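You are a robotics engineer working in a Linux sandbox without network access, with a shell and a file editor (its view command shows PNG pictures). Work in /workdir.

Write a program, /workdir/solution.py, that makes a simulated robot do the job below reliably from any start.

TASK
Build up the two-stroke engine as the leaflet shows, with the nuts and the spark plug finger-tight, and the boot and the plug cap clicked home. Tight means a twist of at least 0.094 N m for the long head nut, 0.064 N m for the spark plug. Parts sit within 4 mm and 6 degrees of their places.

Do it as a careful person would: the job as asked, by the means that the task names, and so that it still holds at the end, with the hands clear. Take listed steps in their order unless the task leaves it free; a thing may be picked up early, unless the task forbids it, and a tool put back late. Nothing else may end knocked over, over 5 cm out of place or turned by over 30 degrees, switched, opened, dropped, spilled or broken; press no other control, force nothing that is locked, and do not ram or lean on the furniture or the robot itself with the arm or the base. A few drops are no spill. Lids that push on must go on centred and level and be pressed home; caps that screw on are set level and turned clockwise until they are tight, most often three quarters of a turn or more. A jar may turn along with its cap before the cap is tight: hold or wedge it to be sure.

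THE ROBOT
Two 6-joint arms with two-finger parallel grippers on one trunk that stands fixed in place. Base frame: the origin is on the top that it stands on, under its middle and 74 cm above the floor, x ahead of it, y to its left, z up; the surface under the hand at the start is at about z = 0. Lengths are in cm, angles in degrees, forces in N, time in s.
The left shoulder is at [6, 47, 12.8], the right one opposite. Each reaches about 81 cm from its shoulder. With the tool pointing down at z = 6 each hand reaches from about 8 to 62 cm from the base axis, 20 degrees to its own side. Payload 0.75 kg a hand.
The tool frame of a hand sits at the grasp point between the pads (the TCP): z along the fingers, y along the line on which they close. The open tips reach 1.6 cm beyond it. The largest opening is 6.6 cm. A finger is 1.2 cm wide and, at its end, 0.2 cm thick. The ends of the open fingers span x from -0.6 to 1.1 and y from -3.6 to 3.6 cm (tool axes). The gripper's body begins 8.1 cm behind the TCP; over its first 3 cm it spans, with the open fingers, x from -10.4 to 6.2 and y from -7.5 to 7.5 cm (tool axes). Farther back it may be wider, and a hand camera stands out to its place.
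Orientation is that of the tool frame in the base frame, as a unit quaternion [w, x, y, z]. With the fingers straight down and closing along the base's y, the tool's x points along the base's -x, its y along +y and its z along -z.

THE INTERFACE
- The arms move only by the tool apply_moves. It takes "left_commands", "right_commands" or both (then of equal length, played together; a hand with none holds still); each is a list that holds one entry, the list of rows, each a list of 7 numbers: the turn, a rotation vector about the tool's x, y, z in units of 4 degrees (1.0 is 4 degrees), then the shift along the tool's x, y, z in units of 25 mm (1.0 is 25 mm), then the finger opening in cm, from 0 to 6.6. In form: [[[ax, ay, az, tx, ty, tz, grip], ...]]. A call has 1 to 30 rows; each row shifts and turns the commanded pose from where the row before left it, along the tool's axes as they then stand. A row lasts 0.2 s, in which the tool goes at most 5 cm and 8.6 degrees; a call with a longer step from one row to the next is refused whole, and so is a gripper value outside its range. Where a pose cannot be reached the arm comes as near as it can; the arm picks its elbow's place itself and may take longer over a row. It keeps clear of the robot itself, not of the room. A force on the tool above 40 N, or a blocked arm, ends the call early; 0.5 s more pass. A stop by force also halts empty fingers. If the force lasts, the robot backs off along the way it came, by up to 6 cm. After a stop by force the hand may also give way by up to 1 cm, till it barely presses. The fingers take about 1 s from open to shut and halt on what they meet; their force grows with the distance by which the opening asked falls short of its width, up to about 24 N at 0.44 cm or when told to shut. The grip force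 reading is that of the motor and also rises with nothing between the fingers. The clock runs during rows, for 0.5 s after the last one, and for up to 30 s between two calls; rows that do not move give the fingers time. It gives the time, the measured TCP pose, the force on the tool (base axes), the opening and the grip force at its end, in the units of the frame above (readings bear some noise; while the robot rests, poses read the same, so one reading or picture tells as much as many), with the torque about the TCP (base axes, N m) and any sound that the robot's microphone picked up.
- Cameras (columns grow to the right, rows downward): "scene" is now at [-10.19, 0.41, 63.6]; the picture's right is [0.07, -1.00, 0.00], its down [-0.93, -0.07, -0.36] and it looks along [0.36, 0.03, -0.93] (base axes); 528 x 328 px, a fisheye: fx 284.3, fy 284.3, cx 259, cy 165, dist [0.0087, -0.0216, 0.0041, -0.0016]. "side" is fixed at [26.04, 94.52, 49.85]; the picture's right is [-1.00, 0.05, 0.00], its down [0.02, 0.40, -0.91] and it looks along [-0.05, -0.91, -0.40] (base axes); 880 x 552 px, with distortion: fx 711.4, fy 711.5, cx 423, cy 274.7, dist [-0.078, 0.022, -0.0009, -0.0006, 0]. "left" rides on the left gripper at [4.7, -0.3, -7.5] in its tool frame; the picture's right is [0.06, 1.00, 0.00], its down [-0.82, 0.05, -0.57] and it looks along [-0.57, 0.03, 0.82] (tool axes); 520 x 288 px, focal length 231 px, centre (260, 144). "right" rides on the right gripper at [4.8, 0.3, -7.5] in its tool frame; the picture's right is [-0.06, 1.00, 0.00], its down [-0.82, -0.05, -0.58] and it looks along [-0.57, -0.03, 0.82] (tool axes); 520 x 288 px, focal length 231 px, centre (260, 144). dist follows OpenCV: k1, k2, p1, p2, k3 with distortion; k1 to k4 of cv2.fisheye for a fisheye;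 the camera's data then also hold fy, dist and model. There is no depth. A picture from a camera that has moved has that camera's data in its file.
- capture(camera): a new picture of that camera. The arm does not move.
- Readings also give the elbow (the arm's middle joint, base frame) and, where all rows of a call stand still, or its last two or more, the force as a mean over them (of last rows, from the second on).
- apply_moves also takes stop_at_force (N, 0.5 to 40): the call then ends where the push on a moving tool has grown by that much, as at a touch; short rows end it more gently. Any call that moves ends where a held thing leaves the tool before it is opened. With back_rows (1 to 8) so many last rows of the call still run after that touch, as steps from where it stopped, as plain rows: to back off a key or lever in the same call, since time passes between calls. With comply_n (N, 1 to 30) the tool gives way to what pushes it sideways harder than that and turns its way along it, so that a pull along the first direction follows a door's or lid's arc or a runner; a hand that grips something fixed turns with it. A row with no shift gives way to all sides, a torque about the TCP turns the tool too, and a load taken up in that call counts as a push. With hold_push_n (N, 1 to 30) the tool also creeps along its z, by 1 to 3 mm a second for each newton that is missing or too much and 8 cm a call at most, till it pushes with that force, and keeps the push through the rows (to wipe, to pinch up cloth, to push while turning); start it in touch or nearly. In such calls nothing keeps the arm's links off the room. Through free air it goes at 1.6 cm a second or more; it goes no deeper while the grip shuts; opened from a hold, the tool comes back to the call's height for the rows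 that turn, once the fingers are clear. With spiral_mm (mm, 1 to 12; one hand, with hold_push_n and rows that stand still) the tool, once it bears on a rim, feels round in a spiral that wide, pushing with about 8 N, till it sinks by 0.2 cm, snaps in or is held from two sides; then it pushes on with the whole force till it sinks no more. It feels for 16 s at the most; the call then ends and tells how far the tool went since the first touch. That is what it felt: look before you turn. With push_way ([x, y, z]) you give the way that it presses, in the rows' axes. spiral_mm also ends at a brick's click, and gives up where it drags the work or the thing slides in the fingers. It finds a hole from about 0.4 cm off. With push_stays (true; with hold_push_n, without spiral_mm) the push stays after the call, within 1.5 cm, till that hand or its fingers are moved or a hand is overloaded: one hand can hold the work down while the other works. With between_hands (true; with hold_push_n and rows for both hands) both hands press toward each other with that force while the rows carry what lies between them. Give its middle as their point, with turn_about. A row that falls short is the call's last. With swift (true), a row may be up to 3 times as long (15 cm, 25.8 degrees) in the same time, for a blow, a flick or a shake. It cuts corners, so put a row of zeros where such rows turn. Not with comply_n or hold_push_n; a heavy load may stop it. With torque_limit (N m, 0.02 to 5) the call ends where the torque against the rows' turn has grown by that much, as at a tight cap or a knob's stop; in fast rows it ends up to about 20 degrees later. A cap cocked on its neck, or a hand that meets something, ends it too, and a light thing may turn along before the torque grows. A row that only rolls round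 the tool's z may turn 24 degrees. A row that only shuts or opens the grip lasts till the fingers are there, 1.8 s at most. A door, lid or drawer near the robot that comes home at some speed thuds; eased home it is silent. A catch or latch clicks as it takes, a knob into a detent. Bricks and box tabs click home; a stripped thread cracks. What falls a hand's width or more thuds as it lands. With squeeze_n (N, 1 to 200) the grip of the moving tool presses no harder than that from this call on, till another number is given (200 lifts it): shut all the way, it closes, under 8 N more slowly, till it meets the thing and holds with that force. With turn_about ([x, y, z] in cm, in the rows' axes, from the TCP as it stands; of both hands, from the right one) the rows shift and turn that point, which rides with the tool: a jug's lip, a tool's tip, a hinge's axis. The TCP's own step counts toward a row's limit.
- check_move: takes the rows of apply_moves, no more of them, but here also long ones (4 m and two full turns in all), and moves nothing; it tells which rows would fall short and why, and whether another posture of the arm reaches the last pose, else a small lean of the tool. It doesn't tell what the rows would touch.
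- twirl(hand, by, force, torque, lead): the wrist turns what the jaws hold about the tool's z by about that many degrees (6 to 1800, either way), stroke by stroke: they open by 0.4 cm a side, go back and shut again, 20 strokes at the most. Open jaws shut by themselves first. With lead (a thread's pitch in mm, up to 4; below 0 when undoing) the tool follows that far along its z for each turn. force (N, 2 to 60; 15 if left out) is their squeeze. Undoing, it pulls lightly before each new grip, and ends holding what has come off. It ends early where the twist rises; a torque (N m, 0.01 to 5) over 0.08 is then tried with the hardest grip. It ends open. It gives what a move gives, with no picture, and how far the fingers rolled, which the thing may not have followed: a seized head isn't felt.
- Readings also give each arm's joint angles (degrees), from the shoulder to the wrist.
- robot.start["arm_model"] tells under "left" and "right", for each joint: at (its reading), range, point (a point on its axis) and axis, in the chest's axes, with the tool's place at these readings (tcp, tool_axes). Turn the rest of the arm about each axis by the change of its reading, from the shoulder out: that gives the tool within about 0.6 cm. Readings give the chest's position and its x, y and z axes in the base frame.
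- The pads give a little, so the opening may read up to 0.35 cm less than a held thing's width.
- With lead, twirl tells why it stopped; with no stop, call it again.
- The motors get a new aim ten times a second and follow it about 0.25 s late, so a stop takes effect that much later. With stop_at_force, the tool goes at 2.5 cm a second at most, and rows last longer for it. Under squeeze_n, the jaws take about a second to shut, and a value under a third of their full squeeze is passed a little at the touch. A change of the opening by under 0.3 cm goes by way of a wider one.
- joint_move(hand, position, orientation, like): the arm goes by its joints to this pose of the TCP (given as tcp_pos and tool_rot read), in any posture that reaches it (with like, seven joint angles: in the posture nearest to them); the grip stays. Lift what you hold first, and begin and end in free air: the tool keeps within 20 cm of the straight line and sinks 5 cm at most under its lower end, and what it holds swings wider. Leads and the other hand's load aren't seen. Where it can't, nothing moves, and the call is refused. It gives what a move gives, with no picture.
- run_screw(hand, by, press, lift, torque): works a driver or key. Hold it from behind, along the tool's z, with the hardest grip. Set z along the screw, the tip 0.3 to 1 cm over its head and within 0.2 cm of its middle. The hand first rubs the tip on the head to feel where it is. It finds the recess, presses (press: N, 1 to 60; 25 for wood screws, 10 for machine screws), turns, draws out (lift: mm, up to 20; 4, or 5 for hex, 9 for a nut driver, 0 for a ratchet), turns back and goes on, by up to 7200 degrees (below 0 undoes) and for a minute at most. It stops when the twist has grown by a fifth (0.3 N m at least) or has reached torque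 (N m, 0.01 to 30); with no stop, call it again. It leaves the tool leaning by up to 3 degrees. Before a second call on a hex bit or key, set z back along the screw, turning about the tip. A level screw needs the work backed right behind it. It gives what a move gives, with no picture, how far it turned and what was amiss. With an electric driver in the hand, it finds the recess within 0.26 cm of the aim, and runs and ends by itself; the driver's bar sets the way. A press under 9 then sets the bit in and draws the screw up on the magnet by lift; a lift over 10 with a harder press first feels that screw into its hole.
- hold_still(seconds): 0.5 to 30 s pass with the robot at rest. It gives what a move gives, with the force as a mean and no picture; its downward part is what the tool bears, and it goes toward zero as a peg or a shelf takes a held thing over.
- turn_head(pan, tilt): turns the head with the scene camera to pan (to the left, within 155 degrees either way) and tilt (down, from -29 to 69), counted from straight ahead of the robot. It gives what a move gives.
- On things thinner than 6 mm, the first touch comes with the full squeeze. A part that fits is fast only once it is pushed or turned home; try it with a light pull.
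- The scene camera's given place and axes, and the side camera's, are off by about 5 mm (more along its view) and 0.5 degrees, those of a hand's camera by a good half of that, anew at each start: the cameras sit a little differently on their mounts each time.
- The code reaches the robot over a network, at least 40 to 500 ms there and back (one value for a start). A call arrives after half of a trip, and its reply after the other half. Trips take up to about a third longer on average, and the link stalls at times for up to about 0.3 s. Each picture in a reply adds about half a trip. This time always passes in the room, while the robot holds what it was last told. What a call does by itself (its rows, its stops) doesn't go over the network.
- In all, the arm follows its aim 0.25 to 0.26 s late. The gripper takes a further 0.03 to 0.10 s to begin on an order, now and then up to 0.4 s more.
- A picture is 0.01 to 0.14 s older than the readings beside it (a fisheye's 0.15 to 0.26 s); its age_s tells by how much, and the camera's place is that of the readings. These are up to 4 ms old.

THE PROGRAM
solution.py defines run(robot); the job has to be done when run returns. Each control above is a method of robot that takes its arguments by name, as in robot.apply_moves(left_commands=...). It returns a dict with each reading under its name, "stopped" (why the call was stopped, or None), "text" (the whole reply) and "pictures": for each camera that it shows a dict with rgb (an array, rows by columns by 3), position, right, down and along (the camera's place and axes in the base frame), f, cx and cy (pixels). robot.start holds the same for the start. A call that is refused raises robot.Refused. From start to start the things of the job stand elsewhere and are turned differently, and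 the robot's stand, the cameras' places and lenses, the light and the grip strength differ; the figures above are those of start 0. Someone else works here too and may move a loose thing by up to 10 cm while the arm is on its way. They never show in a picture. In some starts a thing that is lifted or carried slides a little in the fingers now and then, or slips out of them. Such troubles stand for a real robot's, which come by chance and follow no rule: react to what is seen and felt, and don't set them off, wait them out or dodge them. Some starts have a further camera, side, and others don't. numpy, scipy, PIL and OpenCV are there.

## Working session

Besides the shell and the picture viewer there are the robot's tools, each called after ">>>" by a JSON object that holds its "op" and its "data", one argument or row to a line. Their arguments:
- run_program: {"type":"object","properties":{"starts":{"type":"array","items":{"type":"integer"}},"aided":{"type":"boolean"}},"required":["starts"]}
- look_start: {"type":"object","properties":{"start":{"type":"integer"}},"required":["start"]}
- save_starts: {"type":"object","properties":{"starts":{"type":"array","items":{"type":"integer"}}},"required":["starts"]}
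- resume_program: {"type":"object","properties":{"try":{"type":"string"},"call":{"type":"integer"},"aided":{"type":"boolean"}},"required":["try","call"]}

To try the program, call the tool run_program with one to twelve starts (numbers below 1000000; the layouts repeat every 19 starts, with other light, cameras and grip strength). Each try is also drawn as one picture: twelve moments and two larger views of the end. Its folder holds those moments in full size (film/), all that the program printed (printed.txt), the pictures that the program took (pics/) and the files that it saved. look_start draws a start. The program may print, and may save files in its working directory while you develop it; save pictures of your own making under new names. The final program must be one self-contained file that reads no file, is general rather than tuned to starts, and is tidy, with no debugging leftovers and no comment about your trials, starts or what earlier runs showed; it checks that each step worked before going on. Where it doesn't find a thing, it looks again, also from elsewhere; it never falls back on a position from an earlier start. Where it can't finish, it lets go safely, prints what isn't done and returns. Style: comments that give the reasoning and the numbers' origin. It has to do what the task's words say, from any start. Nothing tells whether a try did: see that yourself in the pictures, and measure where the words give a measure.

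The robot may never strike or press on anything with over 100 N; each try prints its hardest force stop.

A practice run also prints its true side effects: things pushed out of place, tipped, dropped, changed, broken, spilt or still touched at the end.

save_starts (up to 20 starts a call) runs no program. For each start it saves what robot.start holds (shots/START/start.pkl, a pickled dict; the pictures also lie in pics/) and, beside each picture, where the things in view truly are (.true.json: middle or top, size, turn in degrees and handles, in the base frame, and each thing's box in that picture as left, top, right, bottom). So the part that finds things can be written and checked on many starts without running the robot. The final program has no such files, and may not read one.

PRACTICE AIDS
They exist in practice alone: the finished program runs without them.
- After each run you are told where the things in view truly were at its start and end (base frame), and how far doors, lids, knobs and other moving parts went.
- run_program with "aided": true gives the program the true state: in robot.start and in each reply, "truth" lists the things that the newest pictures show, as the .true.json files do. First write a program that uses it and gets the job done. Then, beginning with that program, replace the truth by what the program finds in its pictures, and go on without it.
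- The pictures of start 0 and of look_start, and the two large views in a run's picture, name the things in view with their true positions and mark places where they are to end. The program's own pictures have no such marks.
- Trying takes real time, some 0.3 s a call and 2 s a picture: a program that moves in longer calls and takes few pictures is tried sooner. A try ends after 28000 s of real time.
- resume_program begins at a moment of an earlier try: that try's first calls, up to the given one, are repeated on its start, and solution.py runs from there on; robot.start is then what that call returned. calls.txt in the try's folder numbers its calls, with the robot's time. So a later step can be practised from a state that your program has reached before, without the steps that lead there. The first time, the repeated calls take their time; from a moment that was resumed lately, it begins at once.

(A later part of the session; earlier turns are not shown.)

View /workdir/dev/v.png

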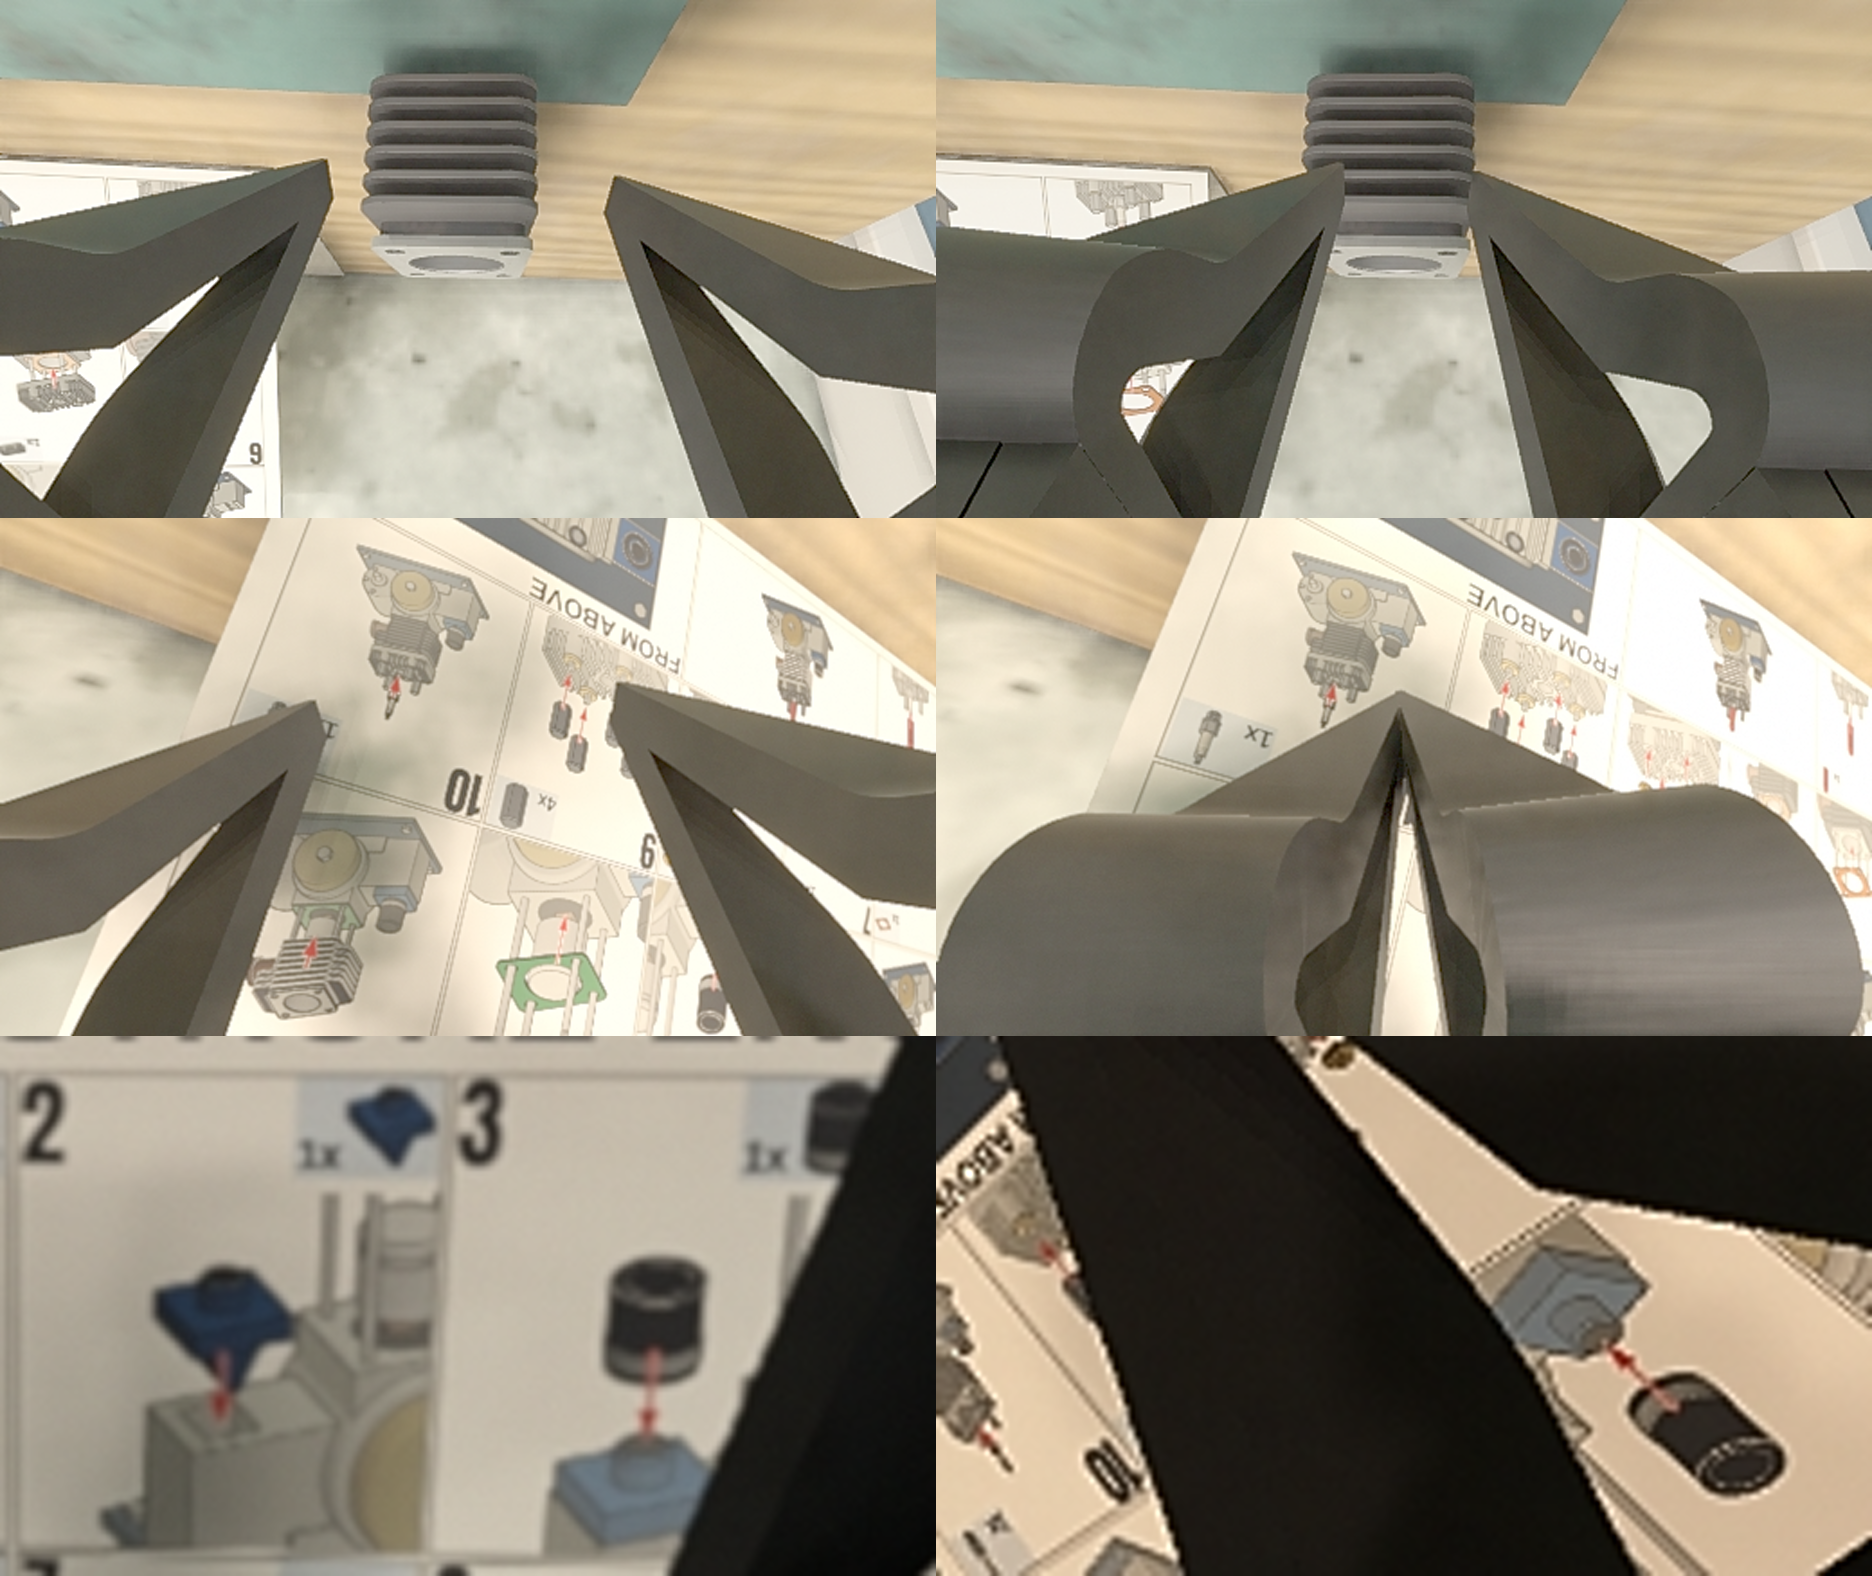

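```bash
cd /workdir; ls -la . src dev runs
```

```text
.:
total 48
drwxr-xr-x  8 agent agent 4096 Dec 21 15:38 .
drwxr-xr-x 22 root  root  4096 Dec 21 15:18 ..
drwxr-xr-x  2 agent agent 4096 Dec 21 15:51 dev
drwxr-xr-x  2 agent agent 4096 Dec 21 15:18 pics
drwxr-xr-x  7 agent agent 4096 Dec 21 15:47 runs
drwxr-xr-x 21 agent agent 4096 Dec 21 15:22 shots
-rw-r--r--  1 agent agent 9501 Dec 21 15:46 solution.py
drwxr-xr-x  2 agent agent 4096 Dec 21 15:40 src
drwxr-xr-x  3 agent agent 4096 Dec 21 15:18 start0

dev:
total 15660
drwxr-xr-x 2 agent agent    4096 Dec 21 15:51 .
drwxr-xr-x 8 agent agent    4096 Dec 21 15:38 ..
-rw-r--r-- 1 agent agent    1019 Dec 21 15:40 ba.py
-rw-r--r-- 1 agent agent   17485 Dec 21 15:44 ba0.pkl
-rw-r--r-- 1 agent agent    3514 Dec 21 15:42 ba2.py
-rw-r--r-- 1 agent agent    1525 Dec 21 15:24 cam.py
-rw-r--r-- 1 agent agent     707 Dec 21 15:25 e1.py
-rw-r--r-- 1 agent agent    2130 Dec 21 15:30 e2.py
-rw-r--r-- 1 agent agent    2931 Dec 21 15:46 e3.py
-rw-r--r-- 1 agent agent    6570 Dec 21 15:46 lib0.py
-rw-r--r-- 1 agent agent 3580909 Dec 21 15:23 m0.png
-rw-r--r-- 1 agent agent 3705694 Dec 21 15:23 m1.png
-rw-r--r-- 1 agent agent 4312751 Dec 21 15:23 m2.png
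-rw-r--r-- 1 agent agent    1348 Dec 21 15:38 model0.py
-rw-r--r-- 1 agent agent    4890 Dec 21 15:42 model1.py
-rw-r--r-- 1 agent agent     525 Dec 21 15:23 mont.py
-rw-r--r-- 1 agent agent    4577 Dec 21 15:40 p0.pkl
-rw-r--r-- 1 agent agent     813 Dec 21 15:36 sheet.py
-rw-r--r-- 1 agent agent    2214 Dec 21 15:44 t.py
-rw-r--r-- 1 agent agent     884 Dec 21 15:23 tab.py
-rw-r--r-- 1 agent agent 2956935 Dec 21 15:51 v.png
-rw-r--r-- 1 agent agent 1372354 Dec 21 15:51 v1.png

runs:
total 28
drwxr-xr-x 7 agent agent 4096 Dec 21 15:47 .
drwxr-xr-x 8 agent agent 4096 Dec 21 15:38 ..
drwxr-xr-x 3 agent agent 4096 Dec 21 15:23 002_start1
drwxr-xr-x 4 agent agent 4096 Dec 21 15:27 003_start6
drwxr-xr-x 4 agent agent 4096 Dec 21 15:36 004_start0
drwxr-xr-x 4 agent agent 4096 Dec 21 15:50 005_start10
drwxr-xr-x 4 agent agent 4096 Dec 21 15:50 005_start13

src:
total 28
drwxr-xr-x 2 agent agent 4096 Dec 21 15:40 .
drwxr-xr-x 8 agent agent 4096 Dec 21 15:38 ..
-rw-r--r-- 1 agent agent 7380 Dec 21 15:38 a_geometry.py
-rw-r--r-- 1 agent agent 9362 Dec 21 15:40 b_vision.py
```

```bash
cd /workdir; cat src/a_geometry.py src/b_vision.py
```

```text
import itertools

import cv2
import numpy as np
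from scipy.spatial import ConvexHull
from scipy.spatial.transform import Rotation

# ======================================================================================
# Poses. A pose is a 4 x 4 matrix; lengths are in cm and angles in degrees throughout.
# ======================================================================================

X, Y, Z = np.eye(3)


def unit(v):
    return v / np.maximum(np.linalg.norm(v, axis=-1, keepdims=True), 1e-12)


def turn(rotvec):
    """The rotation matrix of a rotation vector in degrees."""
    return cv2.Rodrigues(np.radians(np.asarray(rotvec, float)))[0]


def rotvec(R):
    return np.degrees(Rotation.from_matrix(R[:3, :3]).as_rotvec())


def pose(p=(0, 0, 0), R=None):
    T = np.eye(4)
    T[:3, 3] = p
    if R is not None:
        T[:3, :3] = R
    return T


def inv(T):
    return pose(-T[:3, :3].T @ T[:3, 3], T[:3, :3].T)


def place(T, points):
    return np.asarray(points, float) @ T[:3, :3].T + T[:3, 3]


def nudged(T, d):
    """T shifted by d[:3] and turned about its own origin by d[3:], both in the outer axes."""
    return pose(T[:3, 3] + d[:3], turn(d[3:]) @ T[:3, :3])


def offset(T, T0):
    """The d for which nudged(T0, d) is T."""
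    return np.r_[T[:3, 3] - T0[:3, 3], rotvec(T[:3, :3] @ T0[:3, :3].T)]


def angle(a, b):
    return np.degrees(np.arccos(np.clip(unit(a) @ unit(b), -1, 1)))


def swing(a, b):
    """The shortest rotation that takes the direction a to b."""
    return turn(unit(np.cross(a, b)) * angle(a, b))


# ======================================================================================
# Shapes. Every thing is a set of convex solids, some with bores along the thing's z.
# ======================================================================================

class Solid:
    """The convex hull of some points. bores are (x, y, radius); paint names the colour."""

    def __init__(self, points, paint, bores=(), edged=True):
        self.hull = hull = ConvexHull(points)
        self.points = np.asarray(points, float)[hull.vertices]
        self.paint, self.bores, self.edged = paint, bores, edged
        self.planes = np.unique(hull.equations.round(5), axis=0)
        self.low, self.high = self.points.min(0), self.points.max(0)

    def edges(self, step):
        """Rows of point, direction, the two faces' normals and length along every edge."""
        hull, rows = self.hull, []
        for i, j in itertools.product(range(len(hull.simplices)), range(3)):
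            other = hull.neighbors[i, j]
            n1, n2 = hull.equations[i, :3], hull.equations[other, :3]
            if other < i or n1 @ n2 > 0.9999:
                continue
            a, b = hull.points[np.delete(hull.simplices[i], j)]
            length = np.linalg.norm(b - a)
            count = int(np.ceil(length / step))
            rows += [[*(a + (b - a) * (k + 0.5) / count), *(b - a) / length, *n1, *n2, length / count]
                     for k in range(count)]
        for x, y, r in self.bores:
            count = max(16, int(2 * np.pi * r / step))
            for (z, n), a in itertools.product(((self.low[2], -1), (self.high[2], 1)),
                                               np.arange(count) * 2 * np.pi / count):
                c, s = np.cos(a), np.sin(a)
                rows.append([x + r * c, y + r * s, z, -s, c, 0, 0, 0, n, -c, -s, 0, 2 * np.pi * r / count])
        return np.array(rows)

    def entry(self, eye, rays):
        """How far along each ray, in units of its length, it enters the solid (inf: never)."""
        with np.errstate(divide="ignore", invalid="ignore"):
            a, b = (self.low - eye) / rays, (self.high - eye) / rays
            near = np.nonzero(np.minimum(a, b).max(1) <= np.maximum(a, b).min(1))[0]
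            result = np.full(len(rays), np.inf)
            if not len(near):
                return result
            slope = rays[near] @ self.planes[:, :3].T
            t = -(self.planes[:, :3] @ eye + self.planes[:, 3]) / slope
        enter = np.where(slope < 0, t, 0).max(1)
        leave = np.where(slope >= 0, t, np.inf).min(1)
        for x, y, r in self.bores:
            o, d = eye[:2] - (x, y), rays[near, :2]
            a, b = (d * d).sum(1) + 1e-12, d @ o
            root = np.sqrt(np.maximum(b * b - a * (o @ o - r * r), 0))
            enter = np.where((enter > (-b - root) / a) & (enter < (root - b) / a), (root - b) / a, enter)
        result[near] = np.where(enter < leave, enter, np.inf)
        return result


def ring(r, sides=24, x=0, y=0, phase=0):
    a = np.arange(sides) * 2 * np.pi / sides + np.radians(phase)
    return np.c_[x + r * np.cos(a), y + r * np.sin(a)]


def prism(outline, z0, z1, paint, **more):
    return Solid([(x, y, z) for x, y in outline for z in (z0, z1)], paint, **more)


def box(x0, x1, y0, y1, z0, z1, paint, **more):
    return prism([(x0, y0), (x1, y0), (x1, y1), (x0, y1)], z0, z1, paint, **more)


def plate(width, length, corner, z0, z1, paint, **more):
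    """A plate about the z axis, width along x and length along y, with round corners."""
    arc = ring(corner, 20)[:6] + (width / 2 - corner, length / 2 - corner)
    return prism([p * s for p in arc for s in ((1, 1), (1, -1), (-1, 1), (-1, -1))], z0, z1, paint, **more)


def lathe(profile, paint, at=(0, 0), sides=24, axis=2, phase=0, **more):
    """A turned solid from (radius, height) pairs; with axis 0 it lies along x, at (y, z)."""
    points = np.array([(x, y, h) for r, h in profile for x, y in ring(r, sides, *at, phase)])
    return Solid(points if axis == 2 else points[:, [2, 0, 1]], paint, **more)


def rod(r, h0, h1, paint, at=(0, 0), **more):
    return lathe([(r, h0), (r, h1)], paint, at, **more)


class Shape:
    """Solids in one frame, with their edges sampled every step cm."""

    def __init__(self, solids, step=0.25):
        self.solids = solids
        parts = [s.edges(step) if s.edged else np.zeros((0, 13)) for s in solids]
        rows = np.vstack(parts)
        self.owner = np.repeat(np.arange(len(parts)), [len(p) for p in parts])
        self.edge, self.tangent, self.n1, self.n2 = (rows[:, i:i + 3] for i in (0, 3, 6, 9))
        self.length = rows[:, 12]
        # Faces that meet at over 37 degrees show a crease; flatter edges show only as an outline.
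        self.crease = (self.n1 * self.n2).sum(1) < 0.8
        self.points = np.vstack([s.points for s in solids])
        self.low, self.high = self.points.min(0), self.points.max(0)

    def facing(self, eye):
        """The numbers of the edge samples that can show from eye (in the shape's frame)."""
        a, b = ((eye - self.edge) * self.n1).sum(1) > 0, ((eye - self.edge) * self.n2).sum(1) > 0
        return np.nonzero((a != b) | (self.crease & a))[0]

    def entry(self, eye, rays):
        """The distance to the first solid on each ray, and that solid's number."""
        depth, which = np.full(len(rays), np.inf), np.zeros(len(rays), int)
        with np.errstate(divide="ignore", invalid="ignore"):
            a, b = (self.low - eye) / rays, (self.high - eye) / rays
        near = np.nonzero(np.minimum(a, b).max(1) <= np.maximum(a, b).min(1))[0]
        if len(near):
            each = np.array([s.entry(eye, rays[near]) for s in self.solids])
            depth[near], which[near] = each.min(0), each.argmin(0)
        return depth, which


# ======================================================================================
# Fitting shapes to pictures by their edges.
# ======================================================================================

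def sample(image, uv):
    """Bilinear values of a float32 image at uv (any leading shape); 0 outside it."""
    flat = uv.reshape(-1, 2).astype(np.float32)
    rows = -(-len(flat) // 1024)
    grid = np.resize(flat, (rows, 1024, 2))
    values = cv2.remap(image, grid, None, cv2.INTER_LINEAR)
    return values.reshape(rows * 1024, -1)[:len(flat)].reshape(*uv.shape[:-1], -1)


class View:
    """One picture, with its lens, its camera's pose T and its edge maps."""

    def __init__(self, picture):
        self.rgb = picture["rgb"]
        self.size = np.array(self.rgb.shape[1::-1])
        self.f = np.array([picture["f"], picture.get("fy", picture["f"])])
        self.centre = np.array([picture["cx"], picture["cy"]]) - 0.5
        self.fisheye = picture["dist"] if picture.get("model") == "fisheye" else None
        u, _, vt = np.linalg.svd(np.array([picture["right"], picture["down"], picture["along"]]).T)
        self.T = pose(picture["position"], u @ vt)
        # The root lifts the dark parts' edges; dividing by the mean takes out the exposure.
        self.tone = np.sqrt(self.rgb.astype(np.float32) + 6)
        self.tone *= 10 / self.tone.mean()
        smooth = cv2.GaussianBlur(self.tone, (0, 0), 0.6)
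        self.gx, self.gy = (cv2.Scharr(smooth, -1, *d, scale=1 / 32) for d in ((1, 0), (0, 1)))
        # Each pixel's edge direction as a doubled angle, of length 1 at a strong edge. Summed
        # along a model's edges this rewards agreement and comes to nothing on mere clutter.
        xx, xy, yy = ((a * b).mean(2) for a, b in ((self.gx, self.gx), (self.gx, self.gy), (self.gy, self.gy)))
        self.grain = {0: np.dstack([xx - yy, 2 * xy]) / (xx + yy + 0.25 ** 2)[..., None]}

    def project(self, Q):
        """Pixels of points given in the camera's frame."""
        if self.fisheye is None:
            return Q[..., :2] / np.maximum(Q[..., 2:], 0.01) * self.f + self.centre
        r = np.maximum(np.linalg.norm(Q[..., :2], axis=-1, keepdims=True), 1e-9)
        a = np.arctan2(r, Q[..., 2:])
        return Q[..., :2] / r * a * np.polyval([*self.fisheye[::-1], 1], a * a) * self.f + self.centre

    def rays(self, uv):
        """Unit rays through pixels, in the camera's frame."""
        n = (np.asarray(uv, float) - self.centre) / self.f
        if self.fisheye is not None:
            r = np.maximum(np.linalg.norm(n, axis=-1, keepdims=True), 1e-9)
            a = r
            for _ in range(5):
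                a = r / np.polyval([*self.fisheye[::-1], 1], a * a)
            n = n / r * np.tan(np.minimum(a, 1.5))
        return unit(np.concatenate([n, np.ones_like(n[..., :1])], -1))

    def inside(self, uv, border=2):
        return ((uv > border) & (uv < self.size - 1 - border)).all(-1)

    def agreement(self, uv, normal, blur=0):
        """How well the picture's edges at uv lie across the given normals, from -1 to 1."""
        if blur not in self.grain:
            self.grain[blur] = cv2.GaussianBlur(self.grain[0], (0, 0), blur)
        e = sample(self.grain[blur], uv)
        return e[..., 0] * (normal[..., 0] ** 2 - normal[..., 1] ** 2) + e[..., 1] * 2 * normal[..., 0] * normal[..., 1]

    def nearest_edges(self, uv, normal, reach):
        """Along each normal, the offset in pixels to the likeliest edge within reach, and its weight."""
        t = np.arange(-np.ceil(reach * 2 + 1), np.ceil(reach * 2 + 1) + 1) / 2
        at = uv[:, None] + normal[:, None] * t[:, None]
        gx, gy = sample(self.gx, at), sample(self.gy, at)
        nx, ny = normal[:, None, :1], normal[:, None, 1:]
        across = np.sqrt(((gx * nx + gy * ny) ** 2).mean(2))
        along = np.sqrt(((gy * nx - gx * ny) ** 2).mean(2))
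        before, here, after = across[:, :-2], across[:, 1:-1], across[:, 2:]
        clean = np.maximum(here - 1.5 * along[:, 1:-1], 0)
        merit = (here > before) * (here >= after) * clean / (clean + 0.5) * np.exp(-(t[1:-1] / reach) ** 2)
        best = np.arange(len(uv)), merit.argmax(1)
        peak = 0.25 * (before - after)[best] / np.minimum((before + after - 2 * here)[best], -1e-6)
        weight = (merit[best] > 0) * clean[best] ** 2 / (clean[best] ** 2 + 0.2 ** 2)
        return t[1:-1][best[1]] + np.clip(peak, -0.5, 0.5), weight


class Outline:
    """The edges of a shape that show in a view, given its pose T and those of the things that
    may hide it (pairs of shape and pose), all in the camera's frame."""

    def __init__(self, view, shape, T, others=(), limit=1500):
        self.view = view
        eye = inv(T)[:3, 3]
        k = shape.facing(eye)
        Q = place(T, shape.edge[k])
        k = k[(Q[:, 2] > 1) & view.inside(view.project(Q))]
        thinned = max(1, len(k) // (3 * limit))
        k = k[::thinned]
        # An edge counts as hidden by what lies over 0.6 mm in front of it.
        rays = shape.edge[k] - eye
        k = k[shape.entry(eye, rays)[0] > 1 - 0.06 / np.linalg.norm(rays, axis=1)]
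        for other, To in others:
            back = inv(To)
            rays = place(T, shape.edge[k]) @ back[:3, :3].T
            k = k[other.entry(back[:3, 3], rays)[0] > 1 - 0.15 / np.linalg.norm(rays, axis=1)]
        stride = 1 + len(k) // limit
        self.index = k = k[::stride]
        self.points, self.tangent = shape.edge[k], shape.tangent[k]
        # Each sample's weight is the number of pixels of edge that it stands for.
        self.weight = self.seen(T)[3] * shape.length[k] * stride * thinned

    def seen(self, T):
        """Points in the camera's frame, pixels, normals and pixels per cm; T may be many poses."""
        Rt = np.swapaxes(T[..., :3, :3], -1, -2)
        Q = self.points @ Rt + T[..., None, :3, 3]
        uv = self.view.project(Q)
        d = (self.view.project(Q + 0.01 * self.tangent @ Rt) - uv) / 0.01
        return Q, uv, unit(d[..., ::-1] * (1, -1)), np.linalg.norm(d, axis=-1)

    def score(self, T, blur=0):
        """The share of the outline that the picture bears out at the pose or poses T."""
        if not len(self.points):
            return np.zeros(T.shape[:-2])
        _, uv, normal, _ = self.seen(T)
        return self.view.agreement(uv, normal, blur) @ self.weight / (self.weight.sum() + 10)

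    def misfit(self, T, reach):
        """Offsets to the picture's edges, their weights, and their change with a nudge of T."""
        if not len(self.points):
            return np.zeros(0), np.zeros(0), np.zeros((0, 6))
        Q, uv, normal, _ = self.seen(T)
        gap, weight = self.view.nearest_edges(uv, normal, reach)
        by_shift = np.stack([((self.view.project(Q + 1e-3 * a) - uv) * normal).sum(1) / 1e-3 for a in np.eye(3)], 1)
        by_turn = np.radians(np.cross(Q - T[:3, 3], by_shift))
        # Neighbouring pixels err together: 6 px of edge count as one measure, good to 0.5 px.
        return gap, weight * self.weight / (6 * 0.5 ** 2), np.hstack([by_shift, by_turn])


def refine(outlines, poses, x, information, reaches=(4, 3, 2, 1.5, 1.5), mean=None):
    """Robust least squares. poses(x) gives each outline's pose in its camera's frame; beforehand
    x is believed to be mean (zero) with the given information matrix. Returns x and its information."""
    mean = np.zeros(len(x)) if mean is None else mean
    now = poses(x)
    moved = [poses(x + 1e-3 * e) for e in np.eye(len(x))]
    chains = [np.array([slight(m[i], T) for m in moved]).T / 1e-3 for i, T in enumerate(now)]
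    for reach in reaches:
        found = [o.misfit(T, reach) for o, T in zip(outlines, poses(x))]
        gap, weight = (np.concatenate([f[i] for f in found]) for i in (0, 1))
        J = np.vstack([f[2] @ chain for f, chain in zip(found, chains)])
        step = np.zeros(len(x))
        for _ in range(4):
            w = weight / (1 + ((gap - J @ step) / (0.35 * reach)) ** 2) ** 2
            H = information + J.T @ (J * w[:, None])
            step = np.linalg.solve(H, J.T @ (w * gap) - information @ (x - mean))
        x = x + step
    return x, H


def slight(T, T0):
    """offset(T, T0) for poses that hardly differ."""
    D = T[:3, :3] @ T0[:3, :3].T
    return np.r_[T[:3, 3] - T0[:3, 3], np.degrees([D[2, 1], D[0, 2], D[1, 0]])]


def many_nudged(T, d):
    out = np.tile(T, (len(d), 1, 1))
    out[:, :3, :3] = Rotation.from_rotvec(d[:, 3:], degrees=True).as_matrix() @ T[:3, :3]
    out[:, :3, 3] += d[:, :3]
    return out


def search(score, covariance, count=1200, keep=4, blurs=(3, 2, 1.2, 0.7)):
    """The best few of many random nudges, bred over rounds on ever sharper edge maps.
    score(nudges, blur) rates them; they are drawn from the given covariance."""
    rng = np.random.default_rng(0)
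    root = np.linalg.cholesky(covariance + 1e-10 * np.eye(len(covariance)))
    z = 1.2 * rng.normal(size=(count, len(root)))
    z[0] = 0
    for i, blur in enumerate(blurs):
        merit = score(z @ root.T, blur)
        order = np.argsort(-merit * np.exp(-0.015 * (z * z).sum(1)))
        if i == len(blurs) - 1:
            return z[order[:keep]] @ root.T
        best = z[order[:count // 40]]
        z = np.vstack([best, np.repeat(best, 20, 0) + 0.45 * 0.55 ** i * rng.normal(size=(20 * len(best), len(root)))])
```

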